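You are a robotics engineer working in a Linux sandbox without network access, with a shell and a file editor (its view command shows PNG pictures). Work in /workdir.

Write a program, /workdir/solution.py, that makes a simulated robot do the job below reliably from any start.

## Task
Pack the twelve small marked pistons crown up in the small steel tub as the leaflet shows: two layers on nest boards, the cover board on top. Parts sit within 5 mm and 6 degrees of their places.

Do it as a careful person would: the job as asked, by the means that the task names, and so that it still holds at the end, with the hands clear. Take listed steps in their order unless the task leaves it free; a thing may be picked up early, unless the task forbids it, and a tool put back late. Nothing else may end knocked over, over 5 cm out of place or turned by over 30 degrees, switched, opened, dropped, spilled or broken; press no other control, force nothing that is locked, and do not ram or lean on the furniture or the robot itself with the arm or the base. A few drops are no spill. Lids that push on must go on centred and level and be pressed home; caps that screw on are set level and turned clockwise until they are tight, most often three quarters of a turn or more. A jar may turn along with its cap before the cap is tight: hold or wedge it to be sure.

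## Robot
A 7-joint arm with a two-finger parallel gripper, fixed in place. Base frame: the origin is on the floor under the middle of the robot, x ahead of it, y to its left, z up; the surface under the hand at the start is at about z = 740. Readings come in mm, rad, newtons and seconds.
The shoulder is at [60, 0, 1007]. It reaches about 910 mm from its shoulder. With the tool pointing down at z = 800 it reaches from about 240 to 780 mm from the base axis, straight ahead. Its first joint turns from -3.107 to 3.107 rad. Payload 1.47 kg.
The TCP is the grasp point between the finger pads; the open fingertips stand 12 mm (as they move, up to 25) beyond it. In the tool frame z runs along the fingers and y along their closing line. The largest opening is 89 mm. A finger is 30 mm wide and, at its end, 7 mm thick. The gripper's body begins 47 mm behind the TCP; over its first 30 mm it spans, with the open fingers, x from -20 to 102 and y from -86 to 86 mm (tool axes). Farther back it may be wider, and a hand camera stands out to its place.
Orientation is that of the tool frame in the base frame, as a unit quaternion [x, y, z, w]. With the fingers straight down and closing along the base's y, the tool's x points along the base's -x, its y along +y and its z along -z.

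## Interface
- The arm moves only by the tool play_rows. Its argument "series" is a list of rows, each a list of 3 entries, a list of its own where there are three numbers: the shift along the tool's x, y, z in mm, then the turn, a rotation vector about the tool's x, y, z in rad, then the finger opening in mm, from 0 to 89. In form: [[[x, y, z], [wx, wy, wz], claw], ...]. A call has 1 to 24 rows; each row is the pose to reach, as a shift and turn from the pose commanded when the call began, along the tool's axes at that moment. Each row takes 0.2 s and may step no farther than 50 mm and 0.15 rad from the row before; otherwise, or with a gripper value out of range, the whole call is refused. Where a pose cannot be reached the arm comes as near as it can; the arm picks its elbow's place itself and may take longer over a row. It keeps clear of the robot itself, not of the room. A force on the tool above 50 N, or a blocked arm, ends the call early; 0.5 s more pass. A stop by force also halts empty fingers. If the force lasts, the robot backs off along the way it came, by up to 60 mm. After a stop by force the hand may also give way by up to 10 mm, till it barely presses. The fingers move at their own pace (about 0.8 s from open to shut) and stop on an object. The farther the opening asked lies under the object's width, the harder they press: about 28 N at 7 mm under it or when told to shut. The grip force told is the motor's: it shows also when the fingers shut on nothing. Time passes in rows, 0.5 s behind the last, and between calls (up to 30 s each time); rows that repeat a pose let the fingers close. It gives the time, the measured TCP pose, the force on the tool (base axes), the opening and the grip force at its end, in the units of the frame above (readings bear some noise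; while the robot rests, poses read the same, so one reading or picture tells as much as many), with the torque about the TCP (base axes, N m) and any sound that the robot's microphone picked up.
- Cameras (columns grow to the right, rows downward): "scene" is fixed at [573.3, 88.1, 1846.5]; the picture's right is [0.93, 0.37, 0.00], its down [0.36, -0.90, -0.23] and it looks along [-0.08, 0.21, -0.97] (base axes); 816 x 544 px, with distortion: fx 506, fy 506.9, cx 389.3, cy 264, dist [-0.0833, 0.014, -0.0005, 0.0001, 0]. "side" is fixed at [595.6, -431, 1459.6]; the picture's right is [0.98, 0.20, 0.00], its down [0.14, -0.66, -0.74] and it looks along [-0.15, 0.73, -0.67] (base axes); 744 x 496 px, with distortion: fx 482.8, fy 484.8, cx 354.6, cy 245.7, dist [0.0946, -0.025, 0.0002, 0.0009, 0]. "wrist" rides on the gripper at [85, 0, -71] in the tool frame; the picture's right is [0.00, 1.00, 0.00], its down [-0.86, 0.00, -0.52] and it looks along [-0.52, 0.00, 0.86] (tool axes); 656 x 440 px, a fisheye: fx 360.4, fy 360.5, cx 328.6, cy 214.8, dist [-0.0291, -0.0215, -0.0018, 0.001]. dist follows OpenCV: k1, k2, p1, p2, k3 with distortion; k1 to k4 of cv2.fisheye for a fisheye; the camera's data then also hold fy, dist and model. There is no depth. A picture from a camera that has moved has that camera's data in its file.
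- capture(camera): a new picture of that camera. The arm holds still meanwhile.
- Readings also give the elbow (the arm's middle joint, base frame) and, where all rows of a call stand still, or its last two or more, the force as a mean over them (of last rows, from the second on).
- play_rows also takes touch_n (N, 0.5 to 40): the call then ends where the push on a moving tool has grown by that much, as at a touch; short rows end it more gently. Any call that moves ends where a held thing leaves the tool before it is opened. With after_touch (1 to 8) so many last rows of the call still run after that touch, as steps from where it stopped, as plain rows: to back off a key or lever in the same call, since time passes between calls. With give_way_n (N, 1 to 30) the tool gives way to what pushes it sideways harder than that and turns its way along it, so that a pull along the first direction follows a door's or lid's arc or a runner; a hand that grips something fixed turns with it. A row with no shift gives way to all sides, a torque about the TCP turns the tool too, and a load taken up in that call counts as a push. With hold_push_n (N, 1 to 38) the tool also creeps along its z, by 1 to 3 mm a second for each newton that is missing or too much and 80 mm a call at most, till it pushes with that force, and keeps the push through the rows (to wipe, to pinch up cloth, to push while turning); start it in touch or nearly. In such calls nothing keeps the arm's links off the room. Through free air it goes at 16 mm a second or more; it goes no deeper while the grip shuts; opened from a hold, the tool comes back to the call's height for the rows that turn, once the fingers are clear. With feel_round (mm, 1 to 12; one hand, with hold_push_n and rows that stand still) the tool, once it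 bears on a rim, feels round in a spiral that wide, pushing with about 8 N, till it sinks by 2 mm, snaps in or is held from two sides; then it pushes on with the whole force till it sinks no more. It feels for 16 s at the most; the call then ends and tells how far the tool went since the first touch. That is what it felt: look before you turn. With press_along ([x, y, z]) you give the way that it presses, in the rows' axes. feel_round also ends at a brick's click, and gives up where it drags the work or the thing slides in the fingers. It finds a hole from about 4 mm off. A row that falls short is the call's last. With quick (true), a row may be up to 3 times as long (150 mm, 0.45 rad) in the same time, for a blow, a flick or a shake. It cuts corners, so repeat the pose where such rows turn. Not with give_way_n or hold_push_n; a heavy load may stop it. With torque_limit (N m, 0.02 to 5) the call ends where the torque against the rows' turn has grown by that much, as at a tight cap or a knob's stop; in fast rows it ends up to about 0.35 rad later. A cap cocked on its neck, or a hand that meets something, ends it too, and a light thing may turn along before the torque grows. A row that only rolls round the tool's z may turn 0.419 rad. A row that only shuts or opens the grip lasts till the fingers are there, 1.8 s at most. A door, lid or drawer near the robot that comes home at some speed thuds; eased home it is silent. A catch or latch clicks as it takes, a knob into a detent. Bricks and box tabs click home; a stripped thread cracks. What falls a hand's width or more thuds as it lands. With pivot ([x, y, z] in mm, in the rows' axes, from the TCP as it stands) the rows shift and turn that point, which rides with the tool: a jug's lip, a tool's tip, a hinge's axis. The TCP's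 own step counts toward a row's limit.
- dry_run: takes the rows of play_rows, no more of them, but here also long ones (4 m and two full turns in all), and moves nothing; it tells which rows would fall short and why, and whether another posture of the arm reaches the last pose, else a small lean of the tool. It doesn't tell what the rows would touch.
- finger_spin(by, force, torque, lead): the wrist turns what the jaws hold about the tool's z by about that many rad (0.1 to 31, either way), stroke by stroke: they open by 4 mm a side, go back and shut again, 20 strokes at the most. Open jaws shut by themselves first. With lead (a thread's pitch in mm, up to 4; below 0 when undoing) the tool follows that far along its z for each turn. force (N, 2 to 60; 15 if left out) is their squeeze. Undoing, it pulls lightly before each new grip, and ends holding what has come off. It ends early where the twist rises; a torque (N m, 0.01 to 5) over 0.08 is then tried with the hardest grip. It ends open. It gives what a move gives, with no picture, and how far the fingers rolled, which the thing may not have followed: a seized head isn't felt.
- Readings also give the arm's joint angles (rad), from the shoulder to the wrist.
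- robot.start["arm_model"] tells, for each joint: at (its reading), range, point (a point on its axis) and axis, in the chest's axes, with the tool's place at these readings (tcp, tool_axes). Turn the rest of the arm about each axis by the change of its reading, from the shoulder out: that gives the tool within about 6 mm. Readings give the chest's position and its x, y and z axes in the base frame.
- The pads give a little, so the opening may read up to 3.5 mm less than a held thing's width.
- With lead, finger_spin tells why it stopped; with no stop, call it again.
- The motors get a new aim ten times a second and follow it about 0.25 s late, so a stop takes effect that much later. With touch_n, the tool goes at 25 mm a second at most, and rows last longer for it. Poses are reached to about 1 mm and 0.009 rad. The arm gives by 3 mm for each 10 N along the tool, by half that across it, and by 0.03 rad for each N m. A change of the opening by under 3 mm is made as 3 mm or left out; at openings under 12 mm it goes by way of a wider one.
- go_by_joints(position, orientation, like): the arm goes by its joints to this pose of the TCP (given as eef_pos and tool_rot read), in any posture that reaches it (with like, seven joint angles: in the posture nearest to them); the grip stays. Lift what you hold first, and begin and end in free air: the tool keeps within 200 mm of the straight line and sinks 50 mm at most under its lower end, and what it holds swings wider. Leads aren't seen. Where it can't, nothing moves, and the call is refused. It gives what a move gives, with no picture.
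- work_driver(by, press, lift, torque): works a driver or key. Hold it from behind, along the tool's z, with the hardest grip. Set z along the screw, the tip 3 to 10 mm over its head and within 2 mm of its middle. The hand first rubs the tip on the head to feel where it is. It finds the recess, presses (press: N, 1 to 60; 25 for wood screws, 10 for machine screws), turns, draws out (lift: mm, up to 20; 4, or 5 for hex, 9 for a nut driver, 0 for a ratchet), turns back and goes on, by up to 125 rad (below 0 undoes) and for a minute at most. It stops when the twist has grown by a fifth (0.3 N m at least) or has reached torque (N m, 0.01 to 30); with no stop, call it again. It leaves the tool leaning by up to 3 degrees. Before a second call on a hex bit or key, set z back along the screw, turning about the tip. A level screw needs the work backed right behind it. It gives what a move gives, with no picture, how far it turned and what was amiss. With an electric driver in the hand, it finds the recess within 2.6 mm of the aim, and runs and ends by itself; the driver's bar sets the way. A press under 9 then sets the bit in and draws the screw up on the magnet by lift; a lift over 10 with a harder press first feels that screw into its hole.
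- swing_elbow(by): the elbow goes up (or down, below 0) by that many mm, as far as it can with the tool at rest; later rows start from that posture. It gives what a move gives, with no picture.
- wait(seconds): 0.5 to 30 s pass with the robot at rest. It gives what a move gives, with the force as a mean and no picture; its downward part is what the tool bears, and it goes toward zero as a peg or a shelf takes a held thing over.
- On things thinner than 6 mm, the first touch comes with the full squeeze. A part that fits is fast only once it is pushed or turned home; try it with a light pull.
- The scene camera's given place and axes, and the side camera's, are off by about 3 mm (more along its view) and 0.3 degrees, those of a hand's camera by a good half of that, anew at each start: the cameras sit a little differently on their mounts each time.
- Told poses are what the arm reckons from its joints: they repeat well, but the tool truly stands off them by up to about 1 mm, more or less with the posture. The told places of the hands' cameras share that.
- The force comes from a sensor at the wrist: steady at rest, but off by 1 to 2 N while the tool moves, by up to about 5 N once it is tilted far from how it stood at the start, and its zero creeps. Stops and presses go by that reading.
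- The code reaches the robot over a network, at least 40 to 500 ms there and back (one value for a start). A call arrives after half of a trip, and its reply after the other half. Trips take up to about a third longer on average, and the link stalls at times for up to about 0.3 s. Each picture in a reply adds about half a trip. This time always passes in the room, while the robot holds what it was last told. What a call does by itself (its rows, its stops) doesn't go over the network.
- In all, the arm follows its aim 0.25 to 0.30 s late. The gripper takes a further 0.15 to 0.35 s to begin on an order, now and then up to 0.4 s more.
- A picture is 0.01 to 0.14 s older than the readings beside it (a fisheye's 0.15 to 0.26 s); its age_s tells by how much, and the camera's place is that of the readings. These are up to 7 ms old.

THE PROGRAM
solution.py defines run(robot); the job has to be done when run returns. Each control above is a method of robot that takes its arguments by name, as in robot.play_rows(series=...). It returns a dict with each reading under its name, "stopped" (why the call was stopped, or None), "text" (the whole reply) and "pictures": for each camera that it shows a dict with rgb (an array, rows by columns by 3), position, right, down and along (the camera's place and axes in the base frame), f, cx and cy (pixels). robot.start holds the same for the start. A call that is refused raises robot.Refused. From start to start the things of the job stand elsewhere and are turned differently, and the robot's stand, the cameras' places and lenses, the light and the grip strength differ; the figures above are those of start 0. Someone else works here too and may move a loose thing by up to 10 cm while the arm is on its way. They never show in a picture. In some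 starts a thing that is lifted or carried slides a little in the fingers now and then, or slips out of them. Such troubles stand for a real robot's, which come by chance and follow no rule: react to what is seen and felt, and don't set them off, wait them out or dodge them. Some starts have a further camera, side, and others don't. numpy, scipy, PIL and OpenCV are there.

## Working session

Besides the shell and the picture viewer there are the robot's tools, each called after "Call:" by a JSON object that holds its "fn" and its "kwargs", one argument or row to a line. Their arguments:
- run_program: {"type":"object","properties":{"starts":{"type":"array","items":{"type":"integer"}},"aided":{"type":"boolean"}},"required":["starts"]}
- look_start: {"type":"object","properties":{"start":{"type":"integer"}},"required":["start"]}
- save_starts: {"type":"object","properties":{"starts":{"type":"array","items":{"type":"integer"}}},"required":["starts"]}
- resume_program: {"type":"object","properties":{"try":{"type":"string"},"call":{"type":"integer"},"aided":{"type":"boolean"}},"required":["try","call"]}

Start 0 reads:
time: 0.0
eef_pos: [158.1, 381.2, 1058.3]
tool_rot: [0.0, 1.0, -0.001, -0.001]
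force: [0.0, 0.0, 0.0]
moment: [0.0, 0.0, 0.0]
gripper_width: 88.9
grasp_force: 0.0
joint angles: [1.286, -0.29, 0.026, 2.075, 0.009, 1.356, -1.831]
elbow: [49.0, -31.9, 1303.0]
chest position: [-0.0, -0.1, 1007.0]
chest axes: [[1.0, 0.0002, 0.0], [-0.0002, 1.0, 0.0], [0.0, 0.0, 1.0]]
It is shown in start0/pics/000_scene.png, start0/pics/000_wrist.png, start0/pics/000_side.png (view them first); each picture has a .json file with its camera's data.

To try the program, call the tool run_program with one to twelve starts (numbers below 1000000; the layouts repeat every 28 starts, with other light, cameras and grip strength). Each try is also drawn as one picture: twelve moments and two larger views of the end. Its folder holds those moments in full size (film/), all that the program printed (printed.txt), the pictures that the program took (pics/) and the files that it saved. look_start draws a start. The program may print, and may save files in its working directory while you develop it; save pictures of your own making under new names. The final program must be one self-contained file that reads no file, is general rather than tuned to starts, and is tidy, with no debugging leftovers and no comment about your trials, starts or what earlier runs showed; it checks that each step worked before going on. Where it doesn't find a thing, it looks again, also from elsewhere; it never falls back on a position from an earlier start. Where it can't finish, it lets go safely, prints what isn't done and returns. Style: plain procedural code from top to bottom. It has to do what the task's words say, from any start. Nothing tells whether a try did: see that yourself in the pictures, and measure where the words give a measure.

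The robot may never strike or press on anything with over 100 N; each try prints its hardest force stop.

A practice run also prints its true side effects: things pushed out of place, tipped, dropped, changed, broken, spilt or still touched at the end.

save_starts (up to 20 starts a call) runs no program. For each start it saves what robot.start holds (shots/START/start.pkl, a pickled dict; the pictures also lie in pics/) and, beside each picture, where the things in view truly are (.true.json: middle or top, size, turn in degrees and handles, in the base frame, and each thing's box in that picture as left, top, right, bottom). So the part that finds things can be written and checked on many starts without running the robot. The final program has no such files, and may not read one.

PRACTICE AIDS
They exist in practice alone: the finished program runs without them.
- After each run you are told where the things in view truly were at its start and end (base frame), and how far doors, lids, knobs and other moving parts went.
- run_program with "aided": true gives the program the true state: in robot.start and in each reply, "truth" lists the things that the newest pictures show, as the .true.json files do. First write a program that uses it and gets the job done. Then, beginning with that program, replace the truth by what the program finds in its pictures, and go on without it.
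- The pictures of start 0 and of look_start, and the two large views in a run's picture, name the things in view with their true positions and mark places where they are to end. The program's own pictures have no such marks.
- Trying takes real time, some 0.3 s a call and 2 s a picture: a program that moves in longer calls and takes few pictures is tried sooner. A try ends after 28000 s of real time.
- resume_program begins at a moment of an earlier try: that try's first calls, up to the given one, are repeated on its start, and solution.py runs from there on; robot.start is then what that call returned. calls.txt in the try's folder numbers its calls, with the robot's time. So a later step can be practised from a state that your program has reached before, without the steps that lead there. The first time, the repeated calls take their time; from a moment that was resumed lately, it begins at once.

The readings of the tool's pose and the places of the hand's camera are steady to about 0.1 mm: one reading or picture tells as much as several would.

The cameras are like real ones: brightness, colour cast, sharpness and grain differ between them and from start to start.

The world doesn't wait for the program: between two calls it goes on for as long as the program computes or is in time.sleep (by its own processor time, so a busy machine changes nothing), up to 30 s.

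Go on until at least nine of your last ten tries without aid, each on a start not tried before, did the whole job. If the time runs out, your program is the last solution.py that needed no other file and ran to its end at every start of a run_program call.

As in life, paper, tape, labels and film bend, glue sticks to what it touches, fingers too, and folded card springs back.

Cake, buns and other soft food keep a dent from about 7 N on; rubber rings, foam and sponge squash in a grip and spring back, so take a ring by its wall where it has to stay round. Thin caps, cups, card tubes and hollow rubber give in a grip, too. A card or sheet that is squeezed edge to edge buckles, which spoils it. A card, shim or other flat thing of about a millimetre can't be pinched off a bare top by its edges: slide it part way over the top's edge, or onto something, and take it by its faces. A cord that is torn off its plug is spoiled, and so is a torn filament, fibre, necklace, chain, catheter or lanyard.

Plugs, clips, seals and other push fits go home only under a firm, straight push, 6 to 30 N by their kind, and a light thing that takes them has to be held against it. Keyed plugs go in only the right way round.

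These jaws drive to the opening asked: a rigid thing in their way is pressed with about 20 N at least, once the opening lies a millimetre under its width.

```bash
cd /workdir; ls -laR . | head -50; cat start0/pics/*.json; nproc; free -g; python3 -c "import cv2, scipy, numpy; print(cv2.__version__, scipy.__version__, numpy.__version__)"
```

```text
.:
total 16
drwxr-xr-x  4 agent agent 4096 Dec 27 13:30 .
drwxr-xr-x 22 root  root  4096 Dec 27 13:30 ..
drwxr-xr-x  2 agent agent 4096 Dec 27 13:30 pics
drwxr-xr-x  3 agent agent 4096 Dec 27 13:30 start0

./pics:
total 8
drwxr-xr-x 2 agent agent 4096 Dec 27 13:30 .
drwxr-xr-x 4 agent agent 4096 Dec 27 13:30 ..

./start0:
total 12
drwxr-xr-x 3 agent agent 4096 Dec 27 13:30 .
drwxr-xr-x 4 agent agent 4096 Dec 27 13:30 ..
drwxr-xr-x 2 agent agent 4096 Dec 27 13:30 pics

./start0/pics:
total 1572
drwxr-xr-x 2 agent agent   4096 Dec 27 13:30 .
drwxr-xr-x 3 agent agent   4096 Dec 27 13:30 ..
-rw-r--r-- 1 agent agent    272 Jan  1  1970 000_scene.json
-rw-r--r-- 1 agent agent 698067 Jan  1  1970 000_scene.png
-rw-r--r-- 1 agent agent    271 Jan  1  1970 000_side.json
-rw-r--r-- 1 agent agent 484335 Jan  1  1970 000_side.png
-rw-r--r-- 1 agent agent    270 Jan  1  1970 000_wrist.json
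-rw-r--r-- 1 agent agent 400235 Jan  1  1970 000_wrist.png
{"position": [573.3, 88.1, 1846.5], "right": [0.9275, 0.3739, 0.0], "down": [0.3643, -0.9034, -0.2262], "along": [-0.0846, 0.2098, -0.9741], "f": 506.0, "cx": 389.3, "cy": 264.0, "fy": 506.9, "dist": [-0.0833, 0.014, -0.0005, 0.0001, 0], "model": "radial", "age_s": 0.055}{"position": [595.6, -431.0, 1459.6], "right": [0.979, 0.2041, 0.0], "down": [0.137, -0.6573, -0.7411], "along": [-0.1512, 0.7255, -0.6714], "f": 482.8, "cx": 354.6, "cy": 245.7, "fy": 484.8, "dist": [0.0946, -0.025, 0.0002, 0.0009, 0], "model": "radial", "age_s": 0.079}{"position": [73.0, 381.2, 1128.5], "right": [0.0003, 1.0, -0.0023], "down": [0.8559, 0.0009, 0.5171], "along": [0.5171, -0.0021, -0.8559], "f": 360.4, "cx": 328.6, "cy": 214.8, "fy": 360.5, "dist": [-0.0291, -0.0215, -0.0018, 0.001], "model": "fisheye", "age_s": 0.239}2
               total        used        free      shared  buff/cache   available
Mem:               3           0           3           0           0           3
Swap:              0           0           0
4.12.0 1.16.1 2.3.5
```

View /workdir/start0/pics/000_scene.png

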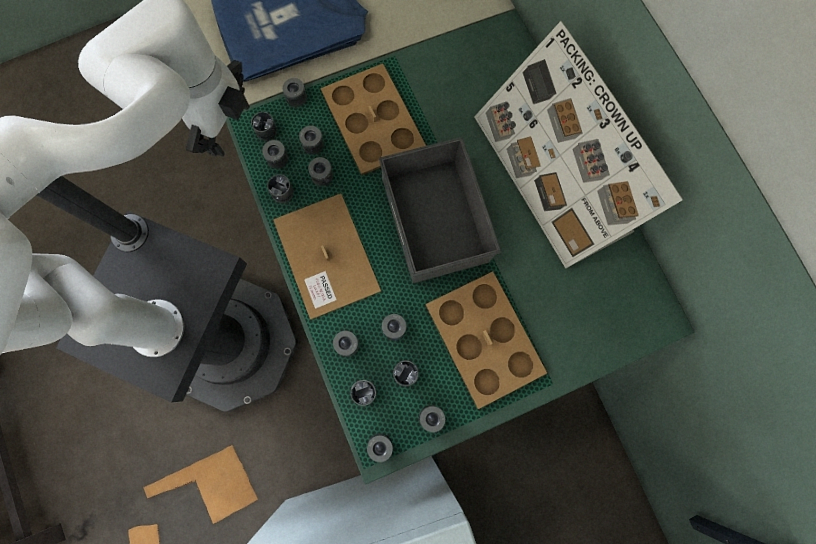

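View /workdir/start0/pics/000_wrist.png

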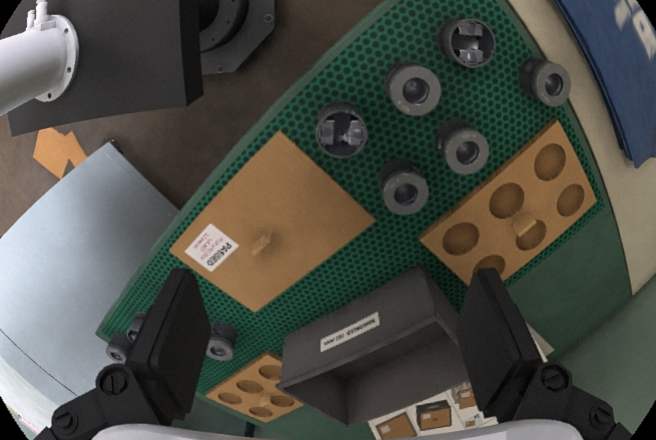

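View /workdir/start0/pics/000_side.png

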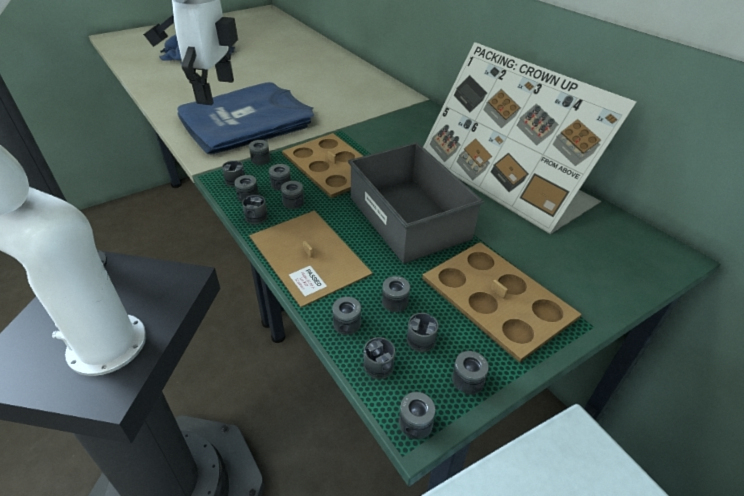

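Call:
{"fn": "look_start", "kwargs": {
  "start": 0
}}

```text
time: 0.0
eef_pos: [158.1, 381.2, 1058.3]
tool_rot: [0.0, 1.0, -0.001, -0.001]
force: [0.0, 0.0, 0.0]
moment: [0.0, 0.0, 0.0]
gripper_width: 88.9
grasp_force: 0.0
joint angles: [1.286, -0.29, 0.026, 2.075, 0.009, 1.356, -1.831]
elbow: [49.0, -31.9, 1303.0]
chest position: [-0.0, -0.1, 1007.0]
chest axes: [[1.0, 0.0002, 0.0], [-0.0002, 1.0, 0.0], [0.0, 0.0, 1.0]]
pictures: runs/001_start0/pics/000_scene.png, runs/001_start0/pics/000_wrist.png, runs/001_start0/pics/000_side.png
```

Call:
{"fn": "save_starts", "kwargs": {
  "starts": [0,1,2,3,4,5,6,7,8,9,10,11,12,13]
}}

```text
shots/0: start.pkl, 
shots/1: start.pkl, pics/000_scene.true.json, pics/000_wrist.true.json, pics/000_side.true.json
shots/2: start.pkl, 
shots/3: start.pkl, 
shots/4: start.pkl, 
shots/5: start.pkl, pics/000_scene.true.json, pics/000_wrist.true.json, pics/000_side.true.json
shots/6: start.pkl, 
shots/7: start.pkl, pics/000_scene.true.json, pics/000_wrist.true.json, pics/000_side.true.json
shots/8: start.pkl, pics/000_scene.true.json, pics/000_wrist.true.json, pics/000_side.true.json
shots/9: start.pkl, 
shots/10: start.pkl, 
shots/11: start.pkl, 
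shots/12: start.pkl, 
shots/13: start.pkl, 
```

```bash
cd /workdir; find runs shots -type f | head -100; cat shots/1/pics/000_scene.true.json
```

```text
runs/001_start0/pics/000_scene.png
runs/001_start0/pics/000_wrist.json
runs/001_start0/pics/000_scene.json
runs/001_start0/pics/000_wrist.png
runs/001_start0/pics/000_side.json
runs/001_start0/pics/000_side.png
shots/3/start.pkl
shots/3/pics/000_scene.png
shots/3/pics/000_wrist.json
shots/3/pics/000_scene.json
shots/3/pics/000_wrist.png
shots/3/pics/000_side.json
shots/3/pics/000_side.png
shots/8/start.pkl
shots/8/pics/000_wrist.true.json
shots/8/pics/000_scene.png
shots/8/pics/000_side.true.json
shots/8/pics/000_wrist.json
shots/8/pics/000_scene.json
shots/8/pics/000_scene.true.json
shots/8/pics/000_wrist.png
shots/8/pics/000_side.json
shots/8/pics/000_side.png
shots/5/start.pkl
shots/5/pics/000_wrist.true.json
shots/5/pics/000_scene.png
shots/5/pics/000_side.true.json
shots/5/pics/000_wrist.json
shots/5/pics/000_scene.json
shots/5/pics/000_scene.true.json
shots/5/pics/000_wrist.png
shots/5/pics/000_side.json
shots/5/pics/000_side.png
shots/9/start.pkl
shots/9/pics/000_scene.png
shots/9/pics/000_wrist.json
shots/9/pics/000_scene.json
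shots/9/pics/000_wrist.png
shots/9/pics/000_side.json
shots/9/pics/000_side.png
shots/2/start.pkl
shots/2/pics/000_scene.png
shots/2/pics/000_wrist.json
shots/2/pics/000_scene.json
shots/2/pics/000_wrist.png
shots/2/pics/000_side.json
shots/2/pics/000_side.png
shots/11/start.pkl
shots/11/pics/000_scene.png
shots/11/pics/000_wrist.json
shots/11/pics/000_scene.json
shots/11/pics/000_wrist.png
shots/11/pics/000_side.json
shots/11/pics/000_side.png
shots/13/start.pkl
shots/13/pics/000_scene.png
shots/13/pics/000_wrist.json
shots/13/pics/000_scene.json
shots/13/pics/000_wrist.png
shots/13/pics/000_side.json
shots/13/pics/000_side.png
shots/6/start.pkl
shots/6/pics/000_scene.png
shots/6/pics/000_wrist.json
shots/6/pics/000_scene.json
shots/6/pics/000_wrist.png
shots/6/pics/000_side.json
shots/6/pics/000_side.png
shots/7/start.pkl
shots/7/pics/000_wrist.true.json
shots/7/pics/000_scene.png
shots/7/pics/000_side.true.json
shots/7/pics/000_wrist.json
shots/7/pics/000_scene.json
shots/7/pics/000_scene.true.json
shots/7/pics/000_wrist.png
shots/7/pics/000_side.json
shots/7/pics/000_side.png
shots/0/start.pkl
shots/0/pics/000_scene.png
shots/0/pics/000_wrist.json
shots/0/pics/000_scene.json
shots/0/pics/000_wrist.png
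shots/0/pics/000_side.json
shots/0/pics/000_side.png
shots/10/start.pkl
shots/10/pics/000_scene.png
shots/10/pics/000_wrist.json
shots/10/pics/000_scene.json
shots/10/pics/000_wrist.png
shots/10/pics/000_side.json
shots/10/pics/000_side.png
shots/12/start.pkl
shots/12/pics/000_scene.png
shots/12/pics/000_wrist.json
shots/12/pics/000_scene.json
shots/12/pics/000_wrist.png
shots/12/pics/000_side.json
shots/12/pics/000_side.png
shots/4/start.pkl
{"time_s": 0.0, "things": [{"name": "small steel tub", "centre": [589.0, 397.0, 794.0], "size": [268.0, 188.0, 108.0], "yaw": -43.0, "tilt": 0, "foot_top_z": [740.0, 848.0], "box": [400, 123, 543, 265]}, {"name": "nest board", "centre": [409.0, 626.0, 758.0], "size": [247.0, 167.0, 36.0], "yaw": -140.0, "tilt": 0, "foot_top_z": [740.0, 776.0], "box": [299, 78, 418, 192]}, {"name": "small marked piston", "centre": [169.0, 555.0, 763.0], "size": [52.0, 52.0, 46.0], "yaw": -49.0, "tilt": 0, "foot_top_z": [740.0, 786.0], "box": [250, 165, 277, 195]}, {"name": "small marked piston", "centre": [226.0, 497.0, 763.0], "size": [52.0, 52.0, 46.0], "yaw": 6.0, "tilt": 0, "foot_top_z": [740.0, 786.0], "box": [279, 182, 306, 212]}, {"name": "small marked piston", "centre": [310.0, 444.0, 763.0], "size": [52.0, 52.0, 46.0], "yaw": 31.0, "tilt": 0, "foot_top_z": [740.0, 786.0], "box": [321, 196, 347, 224]}, {"name": "small marked piston", "centre": [101.0, 500.0, 763.0], "size": [52.0, 52.0, 46.0], "yaw": 103.0, "tilt": 180, "foot_top_z": [740.0, 786.0], "box": [224, 194, 252, 223]}, {"name": "small marked piston", "centre": [175.0, 423.0, 763.0], "size": [52.0, 52.0, 46.0], "yaw": 137.0, "tilt": 0, "foot_top_z": [740.0, 786.0], "box": [263, 219, 290, 248]}, {"name": "small marked piston", "centre": [227.0, 348.0, 763.0], "size": [52.0, 52.0, 46.0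], "yaw": -167.0, "tilt": 180, "foot_top_z": [740.0, 786.0], "box": [292, 245, 319, 274]}, {"name": "nest board", "centre": [799.0, 217.0, 758.0], "size": [247.0, 167.0, 36.0], "yaw": 27.0, "tilt": 0, "foot_top_z": [740.0, 776.0], "box": [507, 195, 638, 323]}, {"name": "small marked piston", "centre": [584.0, 155.0, 763.0], "size": [52.0, 52.0, 46.0], "yaw": 43.0, "tilt": 0, "foot_top_z": [740.0, 786.0], "box": [476, 291, 505, 319]}, {"name": "small marked piston", "centre": [671.0, 47.0, 763.0], "size": [52.0, 52.0, 46.0], "yaw": 101.0, "tilt": 180, "foot_top_z": [740.0, 786.0], "box": [530, 332, 561, 359]}, {"name": "small marked piston", "centre": [742.0, 1.0, 763.0], "size": [52.0, 52.0, 46.0], "yaw": 146.0, "tilt": 0, "foot_top_z": [740.0, 786.0], "box": [568, 345, 599, 372]}, {"name": "small marked piston", "centre": [512.0, 77.0, 763.0], "size": [52.0, 52.0, 46.0], "yaw": 76.0, "tilt": 0, "foot_top_z": [740.0, 786.0], "box": [454, 336, 482, 364]}, {"name": "small marked piston", "centre": [580.0, 18.0, 763.0], "size": [52.0, 52.0, 46.0], "yaw": -136.0, "tilt": 180, "foot_top_z": [740.0, 786.0], "box": [493, 356, 523, 383]}, {"name": "small marked piston", "centre": [637.0, -80.0, 763.0], "size": [52.0, 52.0, 46.0], "yaw": 71.0, "tilt": 0, "foot_top_z": [740.0, 786.0], "box": [533, 397, 565, 424]}, {"name": "cover board", "centre": [429.0, 247.0, 754.0], "size": [247.0, 167.0, 28.0], "yaw": -45.0, "tilt": 0, "foot_top_z": [740.0, 768.0], "box": [339, 258, 476, 347]}]}
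```

View /workdir/runs/001_start0/pics/000_scene.png

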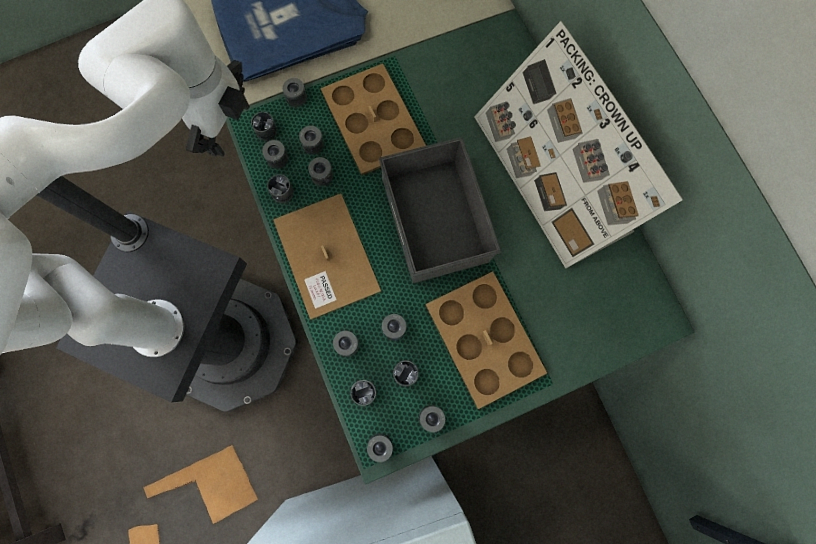

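Call:
{"fn": "save_starts", "kwargs": {
  "starts": [14,15,16,17,18,19,20,21,22,23,24,25,26,27]
}}

```text
shots/14: start.pkl, pics/000_scene.true.json, pics/000_wrist.true.json, pics/000_side.true.json
shots/15: start.pkl, 
shots/16: start.pkl, 
shots/17: start.pkl, 
shots/18: start.pkl, 
shots/19: start.pkl, pics/000_scene.true.json, pics/000_wrist.true.json, pics/000_side.true.json
shots/20: start.pkl, pics/000_scene.true.json, pics/000_wrist.true.json, pics/000_side.true.json
shots/21: start.pkl, 
shots/22: start.pkl, 
shots/23: start.pkl, 
shots/24: start.pkl, 
shots/25: start.pkl, 
shots/26: start.pkl, 
shots/27: start.pkl, 
```

```bash
cd /workdir; python3 -c "
import pickle,json
for s in range(14):
    d=pickle.load(open(f'shots/{s}/start.pkl','rb'))
    if s==0:
        for k,v in d.items():
            if k=='pictures':
                for c,p in v.items(): print(c,{a:(b if a!='rgb' else b.shape) for a,b in p.items()})
            else: print(k,repr(v))
    print(s,d['eef_pos'],d['tool_rot'],{c:(p['rgb'].shape,p['f'],p['position'],p.get('model')) for c,p in d['pictures'].items()})
"
```

```text
stopped None
text 'time: 0.0\neef_pos: [158.1, 381.2, 1058.3]\ntool_rot: [0.0, 1.0, -0.001, -0.001]\nforce: [0.0, 0.0, 0.0]\nmoment: [0.0, 0.0, 0.0]\ngripper_width: 88.9\ngrasp_force: 0.0\njoint angles: [1.286, -0.29, 0.026, 2.075, 0.009, 1.356, -1.831]\nelbow: [49.0, -31.9, 1303.0]\nchest position: [-0.0, -0.1, 1007.0]\nchest axes: [[1.0, 0.0002, 0.0], [-0.0002, 1.0, 0.0], [0.0, 0.0, 1.0]]'
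time 0.0
eef_pos [158.1, 381.2, 1058.3]
tool_rot [0.0, 1.0, -0.001, -0.001]
force [0.0, 0.0, 0.0]
moment [0.0, 0.0, 0.0]
gripper_width 88.9
grasp_force 0.0
joint angles [1.286, -0.29, 0.026, 2.075, 0.009, 1.356, -1.831]
elbow [49.0, -31.9, 1303.0]
chest position [-0.0, -0.1, 1007.0]
chest axes [[1.0, 0.0002, 0.0], [-0.0002, 1.0, 0.0], [0.0, 0.0, 1.0]]
scene {'position': array([ 573.3,   88.1, 1846.5]), 'right': array([0.9275, 0.3739, 0.    ]), 'down': array([ 0.3643, -0.9034, -0.2262]), 'along': array([-0.0846,  0.2098, -0.9741]), 'f': 506.0, 'cx': 389.3, 'cy': 264.0, 'fy': 506.9, 'dist': array([-0.0833,  0.014 , -0.0005,  0.0001,  0.    ]), 'model': 'radial', 'age_s': 0.055, 'rgb': (544, 816, 3)}
wrist {'position': array([  73. ,  381.2, 1128.5]), 'right': array([ 3.0e-04,  1.0e+00, -2.3e-03]), 'down': array([0.8559, 0.0009, 0.5171]), 'along': array([ 0.5171, -0.0021, -0.8559]), 'f': 360.4, 'cx': 328.6, 'cy': 214.8, 'fy': 360.5, 'dist': array([-0.0291, -0.0215, -0.0018,  0.001 ]), 'model': 'fisheye', 'age_s': 0.239, 'rgb': (440, 656, 3)}
side {'position': array([ 595.6, -431. , 1459.6]), 'right': array([0.979 , 0.2041, 0.    ]), 'down': array([ 0.137 , -0.6573, -0.7411]), 'along': array([-0.1512,  0.7255, -0.6714]), 'f': 482.8, 'cx': 354.6, 'cy': 245.7, 'fy': 484.8, 'dist': array([ 0.0946, -0.025 ,  0.0002,  0.0009,  0.    ]), 'model': 'radial', 'age_s': 0.079, 'rgb': (496, 744, 3)}
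arm_model {'at': [1.28701, -0.28903, 0.02653, 2.07555, 0.00873, 1.35647, -1.83068], 'range': [[-3.05433, 3.05433], [-2.02458, 2.05949], [-3.05433, 3.05433], [-0.05236, 3.15905], [-3.05433, 3.05433], [-1.65806, 3.10669], [-3.05433, 3.05433]], 'point': [[60.0, 0.0, 0.0], [60.0, 0.0, 0.0], [36.6, -80.2, 280.8], [49.4, -31.5, 295.8], [139.0, 308.0, 298.2], [139.0, 308.0, 298.2], [158.5, 381.3, 201.1]], 'axis': [[0.0, 0.0, 1.0], [-0.96, 0.2799, 0.0], [-0.0798, -0.2737, 0.9585], [-0.9668, 0.2554, -0.0076], [0.2511, 0.944, -0.214], [-0.9664, 0.2572, 0.0009], [-0.0012, -0.001, -1.0]], 'slides': [False, False, False, False, False, False, False], 'tcp': [158.3, 381.2, 51.3], 'tool_axes': [[-1.0, 0.0003, 0.0012], [0.0003, 1.0, -0.001], [-0.0012, -0.001, -1.0]]}
0 [158.1, 381.2, 1058.3] [0.0, 1.0, -0.001, -0.001] {'scene': ((544, 816, 3), 506.0, array([ 573.3,   88.1, 1846.5]), 'radial'), 'wrist': ((440, 656, 3), 360.4, array([  73. ,  381.2, 1128.5]), 'fisheye'), 'side': ((496, 744, 3), 482.8, array([ 595.6, -431. , 1459.6]), 'radial')}
1 [410.7, 213.3, 1046.8] [-0.001, 1.0, 0.0, 0.001] {'scene': ((544, 816, 3), 524.2, array([ 333.2,    9.7, 1859. ]), 'radial'), 'wrist': ((440, 656, 3), 360.4, array([ 325.3,  213. , 1116.9]), 'fisheye'), 'side': ((496, 744, 3), 521.5, array([-226.4,  514.2, 1587.8]), 'radial')}
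2 [441.3, -58.8, 1118.9] [-0.001, 1.0, 0.0, 0.0] {'scene': ((544, 816, 3), 529.1, array([ 506.2,  -17.6, 1986.9]), 'radial'), 'wrist': ((440, 656, 3), 360.4, array([ 356.1,  -58.7, 1189. ]), 'fisheye'), 'side': ((496, 744, 3), 581.6, array([ 969.4, -329.5, 1740.8]), 'radial')}
3 [187.2, 377.2, 1065.4] [0.0, 1.0, 0.0, 0.0] {'scene': ((544, 816, 3), 578.8, array([  55.2,  349.6, 1894.8]), 'radial'), 'wrist': ((440, 656, 3), 360.4, array([ 102.4,  377.1, 1135.7]), 'fisheye'), 'side': ((496, 744, 3), 556.7, array([ 907.9, -315.5, 1564.3]), 'radial')}
4 [392.8, 362.2, 1067.7] [-0.001, 1.0, 0.0, 0.0] {'scene': ((544, 816, 3), 696.9, array([ 137.2,  100.8, 2251.2]), 'radial'), 'wrist': ((440, 656, 3), 360.4, array([ 307.6,  361.8, 1138. ]), 'fisheye'), 'side': ((496, 744, 3), 503.8, array([ 720.4, -211.8, 1761.5]), 'radial')}
5 [450.5, 224.6, 1100.2] [-0.002, 1.0, 0.0, 0.0] {'scene': ((544, 816, 3), 519.1, array([ 440.7,   83. , 1874.7]), 'radial'), 'wrist': ((440, 656, 3), 360.4, array([ 365.6,  224.1, 1170.1]), 'fisheye'), 'side': ((496, 744, 3), 534.4, array([-239.4,  662.8, 1541.3]), 'radial')}
6 [-64.1, 455.3, 1013.5] [0.0, 1.0, 0.0, 0.0] {'scene': ((544, 816, 3), 500.6, array([ 442. ,  186.4, 1918.7]), 'radial'), 'wrist': ((440, 656, 3), 360.4, array([-149.5,  455.3, 1083.5]), 'fisheye'), 'side': ((496, 744, 3), 523.2, array([ 862.3, -177.5, 1545.6]), 'radial')}
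7 [384.5, -49.7, 1114.0] [0.0, 1.0, 0.0, 0.0] {'scene': ((544, 816, 3), 591.1, array([ 378.6,  106.6, 1917.6]), 'radial'), 'wrist': ((440, 656, 3), 360.4, array([ 299.7,  -49.9, 1184.1]), 'fisheye'), 'side': ((496, 744, 3), 515.8, array([ 673.2, -371.8, 1663. ]), 'radial')}
8 [337.4, 363.4, 1042.2] [0.0, 1.0, -0.001, 0.0] {'scene': ((544, 816, 3), 525.1, array([ 467.5,  -25.7, 1891.9]), 'radial'), 'wrist': ((440, 656, 3), 360.4, array([ 252.5,  363.5, 1112.4]), 'fisheye'), 'side': ((496, 744, 3), 580.1, array([ 576.3, -650.2, 1406.5]), 'radial')}
9 [394.2, -63.9, 1101.5] [0.0, 1.0, 0.0, 0.0] {'scene': ((544, 816, 3), 597.2, array([ 229.6,  219.8, 1910.5]), 'radial'), 'wrist': ((440, 656, 3), 360.4, array([ 308.8,  -63.3, 1171.6]), 'fisheye'), 'side': ((496, 744, 3), 590.1, array([-296.8,  652.2, 1435.4]), 'radial')}
10 [461.7, 28.5, 1014.6] [0.0, 1.0, 0.0, 0.0] {'scene': ((544, 816, 3), 559.8, array([  95.3,  508.1, 1870.4]), 'radial'), 'wrist': ((440, 656, 3), 360.4, array([ 376.9,   28.6, 1085. ]), 'fisheye'), 'side': ((496, 744, 3), 500.3, array([ 738.5, -275.3, 1659.9]), 'radial')}
11 [262.3, 286.2, 1028.4] [-0.001, 1.0, 0.0, 0.0] {'scene': ((544, 816, 3), 489.8, array([ 389.3,  315.4, 1886. ]), 'radial'), 'wrist': ((440, 656, 3), 360.4, array([ 177.3,  285.9, 1098.7]), 'fisheye'), 'side': ((496, 744, 3), 548.1, array([ -67.4,  705.4, 1618.4]), 'radial')}
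12 [198.7, -351.6, 1063.0] [0.0, 1.0, -0.001, 0.0] {'scene': ((544, 816, 3), 538.2, array([ 178.2, -332.5, 1910.4]), 'radial'), 'wrist': ((440, 656, 3), 360.4, array([ 114. , -351.7, 1133.2]), 'fisheye'), 'side': ((496, 744, 3), 675.1, array([  147.8, -1345.8,  1700.5]), 'radial')}
13 [471.0, 17.7, 1025.8] [0.0, 1.0, 0.0, 0.0] {'scene': ((544, 816, 3), 533.7, array([ 610. ,  -53.8, 1910.4]), 'radial'), 'wrist': ((440, 656, 3), 360.4, array([ 385.9,   18.2, 1095.7]), 'fisheye'), 'side': ((496, 744, 3), 557.3, array([-137.6,  346. , 1676.9]), 'radial')}
```

```bash
cd /workdir; mkdir -p v; python3 -c "
import cv2,numpy as np
for g in range(7):
    ims=[]
    for s in range(g*4,g*4+4):
        im=cv2.imread(f'shots/{s}/pics/000_scene.png'); cv2.putText(im,str(s),(10,30),0,1,(0,255,255),2); ims.append(im)
    cv2.imwrite(f'v/sc{g}.png',np.vstack([np.hstack(ims[:2]),np.hstack(ims[2:])]))
"
```

```text
(no output)
```

View /workdir/v/sc0.png

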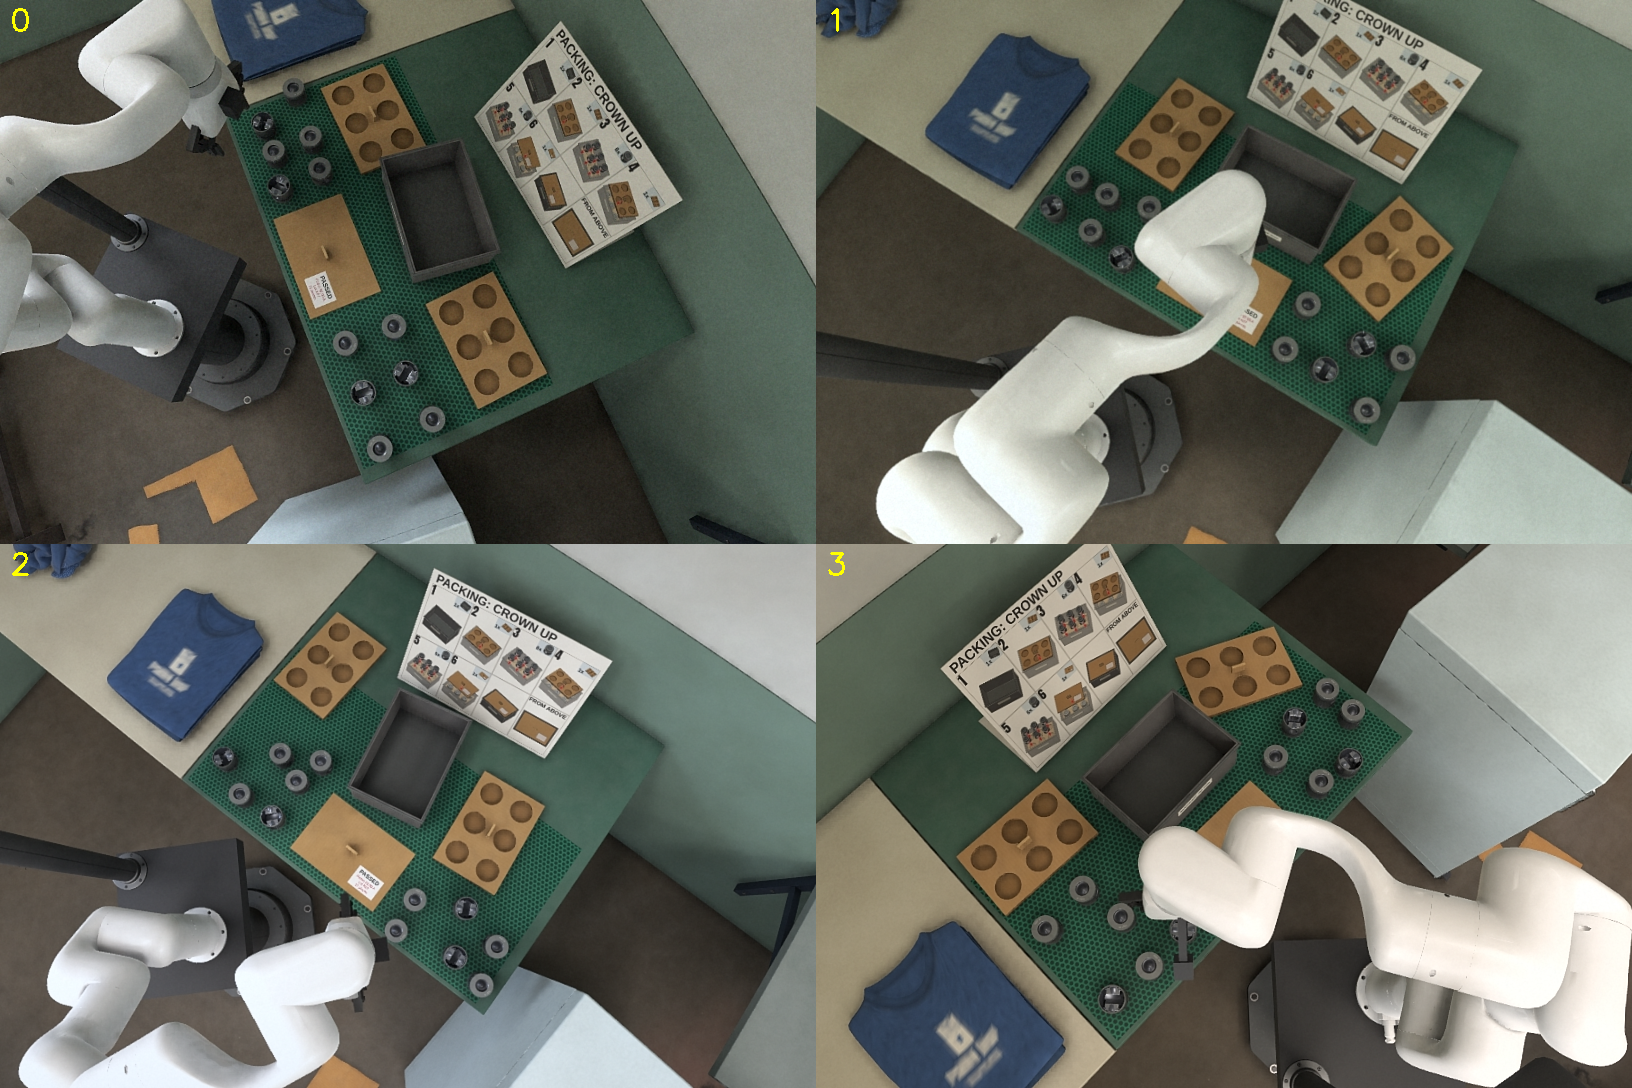

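View /workdir/v/sc1.png

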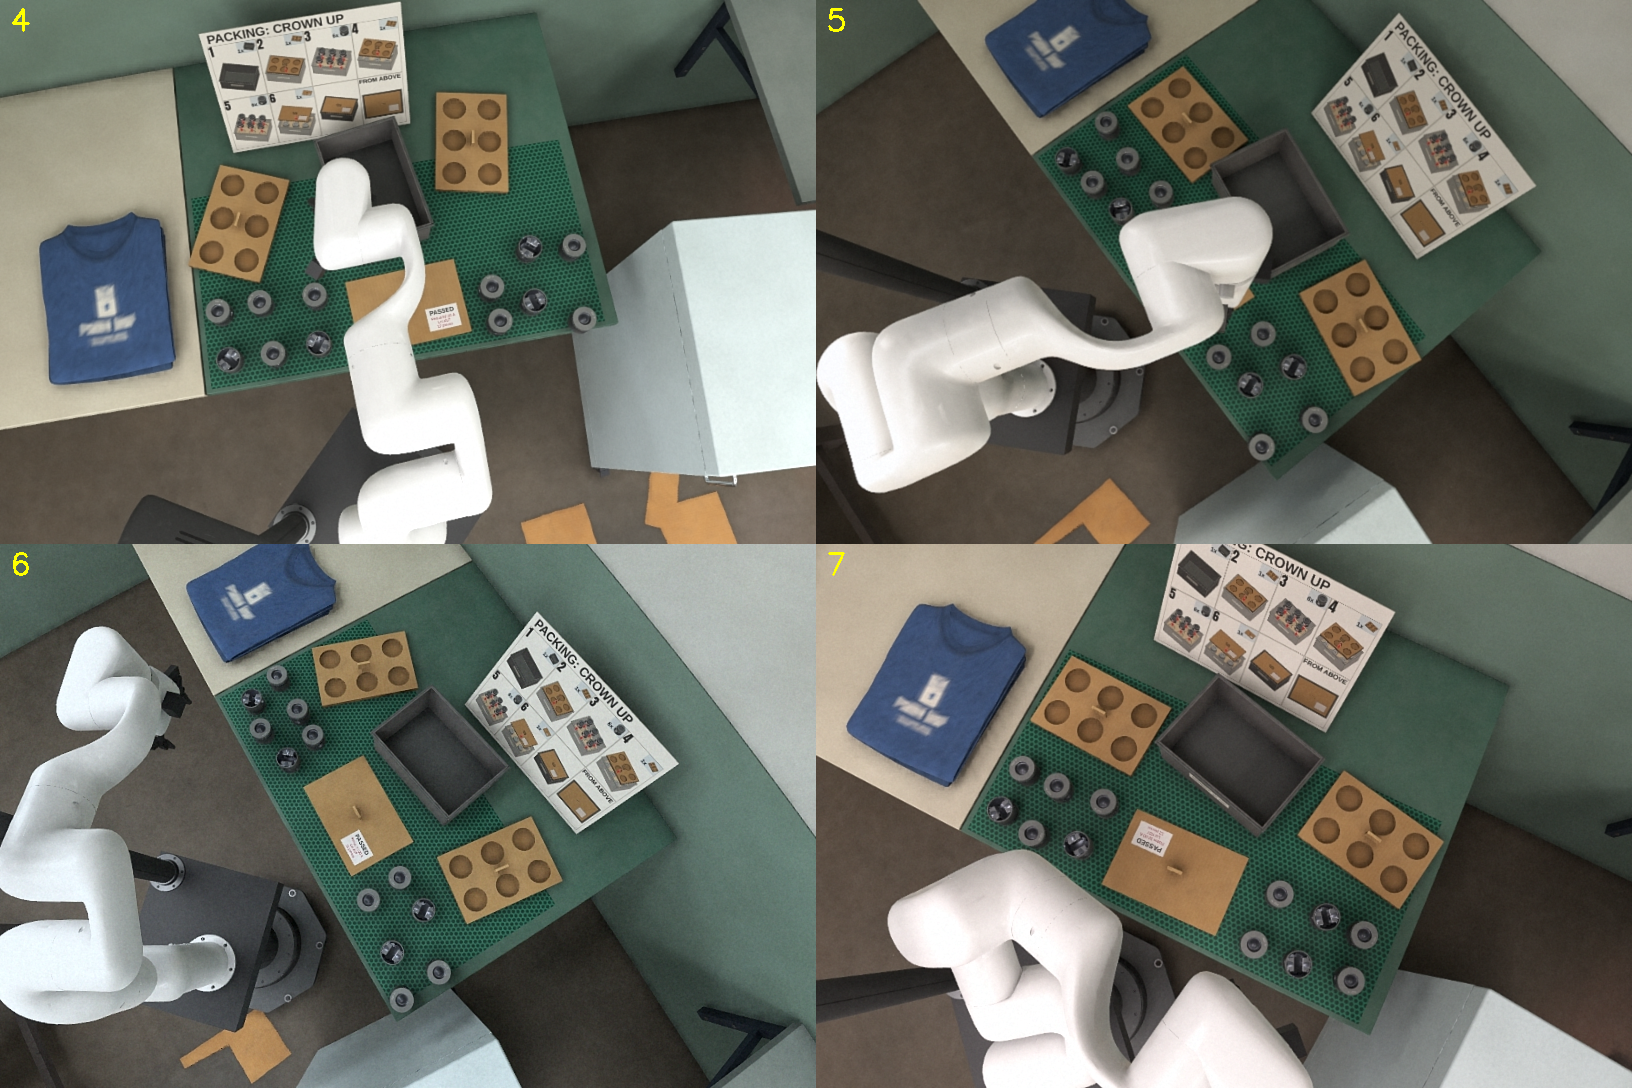

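View /workdir/v/sc2.png

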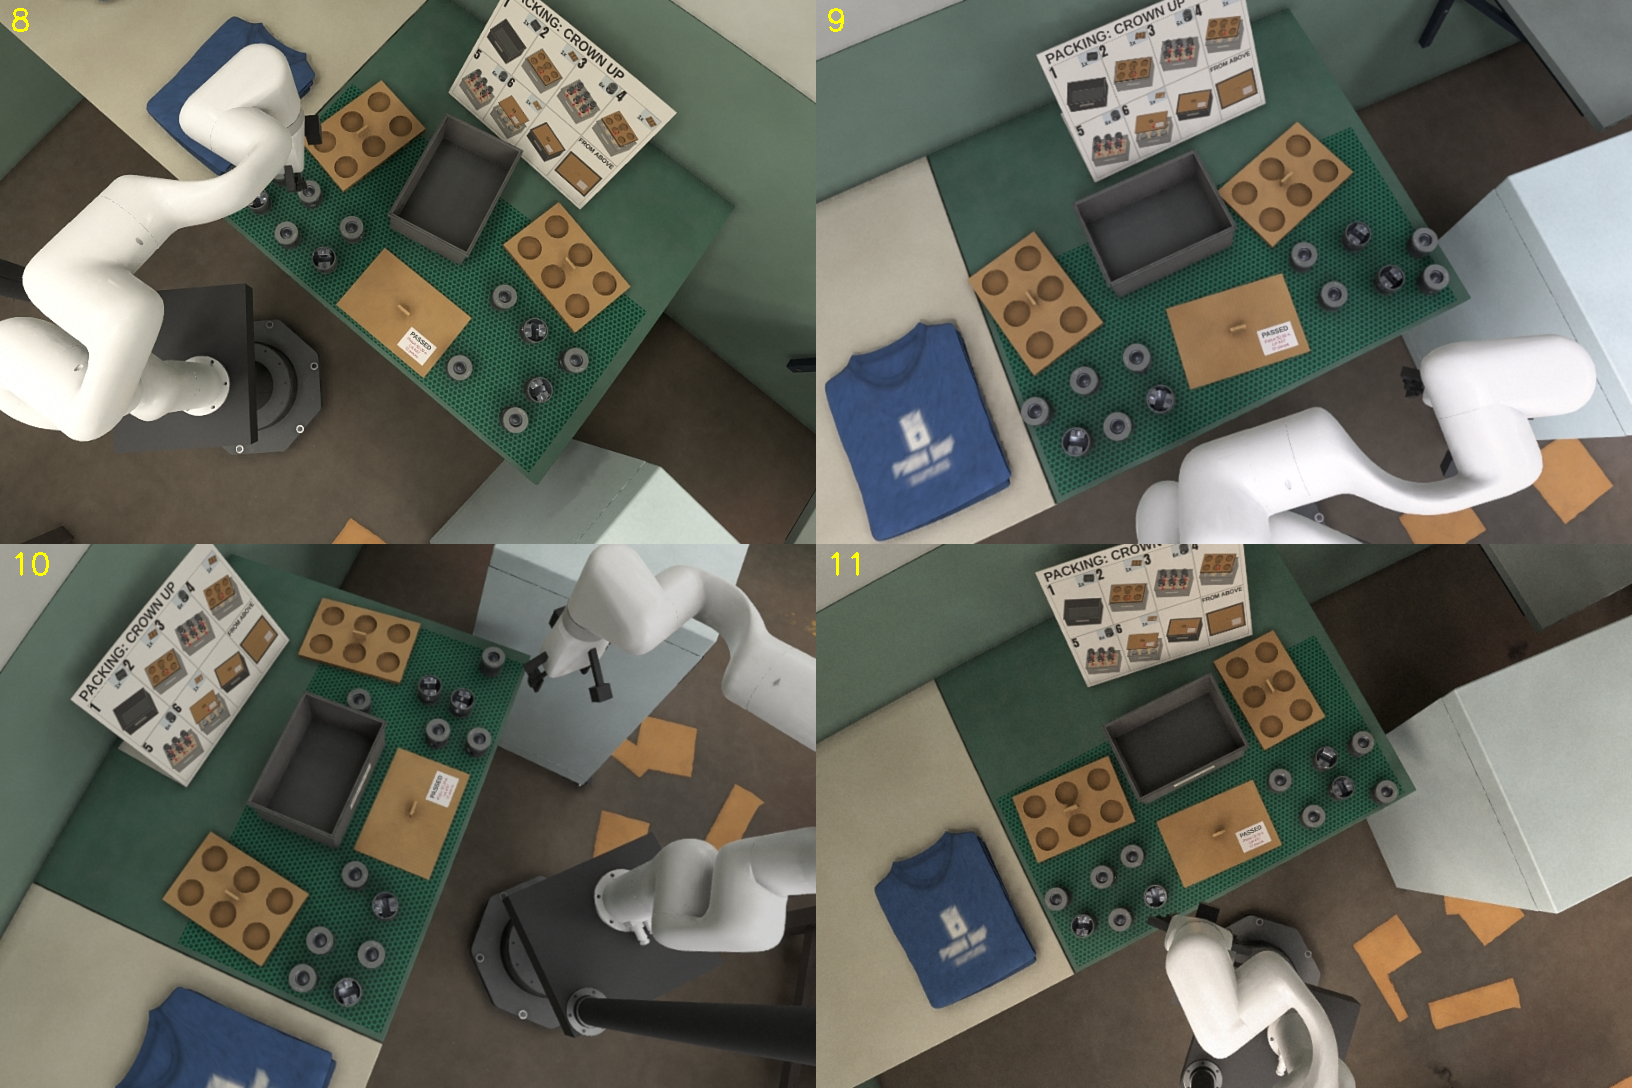

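```bash
cd /workdir; python3 -c "
import cv2,numpy as np
ims=[]
for s in range(12,28):
    im=cv2.imread(f'shots/{s}/pics/000_scene.png'); cv2.putText(im,str(s),(10,40),0,1.4,(0,255,255),2); ims.append(cv2.resize(im,(489,326),interpolation=cv2.INTER_AREA))
cv2.imwrite('v/scall.png',np.vstack([np.hstack(ims[i*4:i*4+4]) for i in range(4)]))
import json
for s in [1,5,7,8,14,19,20]:
    th={}
    for c in ['scene','wrist','side']:
        for t in json.load(open(f'shots/{s}/pics/000_{c}.true.json'))['things']:
            th[(t['name'],tuple(t['centre']))]=t
    print(s)
    for k,t in th.items():
        print('  ',t['name'],t['centre'],t['size'],t['yaw'],t['tilt'],t['foot_top_z'],{a:b for a,b in t.items() if a not in ('name','centre','size','yaw','tilt','foot_top_z','box')}) if (s in (1,) and 'piston' not in t['name']) or 'tub' in t['name'] or 'board' in t['name'] else None
"
```

```text
1
   small steel tub [589.0, 397.0, 794.0] [268.0, 188.0, 108.0] -43.0 0 [740.0, 848.0] {}
   nest board [409.0, 626.0, 758.0] [247.0, 167.0, 36.0] -140.0 0 [740.0, 776.0] {}
   nest board [799.0, 217.0, 758.0] [247.0, 167.0, 36.0] 27.0 0 [740.0, 776.0] {}
   cover board [429.0, 247.0, 754.0] [247.0, 167.0, 28.0] -45.0 0 [740.0, 768.0] {}
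5
   small steel tub [544.0, 450.0, 794.0] [268.0, 188.0, 108.0] -55.0 0 [740.0, 848.0] {}
   nest board [322.0, 644.0, 758.0] [247.0, 167.0, 36.0] -44.0 0 [740.0, 776.0] {}
   nest board [757.0, 219.0, 758.0] [247.0, 167.0, 36.0] -56.0 0 [740.0, 776.0] {}
   cover board [379.0, 295.0, 754.0] [247.0, 167.0, 28.0] -49.0 0 [740.0, 768.0] {}
7
   small steel tub [549.0, 395.0, 794.0] [268.0, 188.0, 108.0] -60.0 0 [740.0, 848.0] {}
   nest board [315.0, 590.0, 758.0] [247.0, 167.0, 36.0] -48.0 0 [740.0, 776.0] {}
   nest board [752.0, 162.0, 758.0] [247.0, 167.0, 36.0] -56.0 0 [740.0, 776.0] {}
   cover board [359.0, 229.0, 754.0] [247.0, 167.0, 28.0] 137.0 0 [740.0, 768.0] {}
8
   small steel tub [642.0, 372.0, 794.0] [268.0, 188.0, 108.0] 56.0 0 [740.0, 848.0] {}
   nest board [451.0, 548.0, 758.0] [247.0, 167.0, 36.0] -146.0 0 [740.0, 776.0] {}
   nest board [881.0, 193.0, 758.0] [247.0, 167.0, 36.0] -58.0 0 [740.0, 776.0] {}
   cover board [509.0, 124.0, 754.0] [247.0, 167.0, 28.0] -45.0 0 [740.0, 768.0] {}
14
   small steel tub [637.0, 407.0, 794.0] [268.0, 188.0, 108.0] -46.0 0 [740.0, 848.0] {}
   nest board [443.0, 658.0, 758.0] [247.0, 167.0, 36.0] -11.0 0 [740.0, 776.0] {}
   nest board [847.0, 264.0, 758.0] [247.0, 167.0, 36.0] 43.0 0 [740.0, 776.0] {}
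   cover board [460.0, 248.0, 754.0] [247.0, 167.0, 28.0] -46.0 0 [740.0, 768.0] {}
19
   small steel tub [510.0, 392.0, 794.0] [268.0, 188.0, 108.0] -49.0 0 [740.0, 848.0] {}
   nest board [302.0, 608.0, 758.0] [247.0, 167.0, 36.0] -59.0 0 [740.0, 776.0] {}
   nest board [821.0, 291.0, 758.0] [247.0, 167.0, 36.0] -136.0 0 [740.0, 776.0] {}
   cover board [332.0, 247.0, 754.0] [247.0, 167.0, 28.0] -43.0 0 [740.0, 768.0] {}
20
   small steel tub [506.0, 357.0, 794.0] [268.0, 188.0, 108.0] -45.0 0 [740.0, 848.0] {}
   nest board [355.0, 616.0, 758.0] [247.0, 167.0, 36.0] -45.0 0 [740.0, 776.0] {}
   nest board [734.0, 170.0, 758.0] [247.0, 167.0, 36.0] -46.0 0 [740.0, 776.0] {}
   cover board [356.0, 206.0, 754.0] [247.0, 167.0, 28.0] -47.0 0 [740.0, 768.0] {}
```

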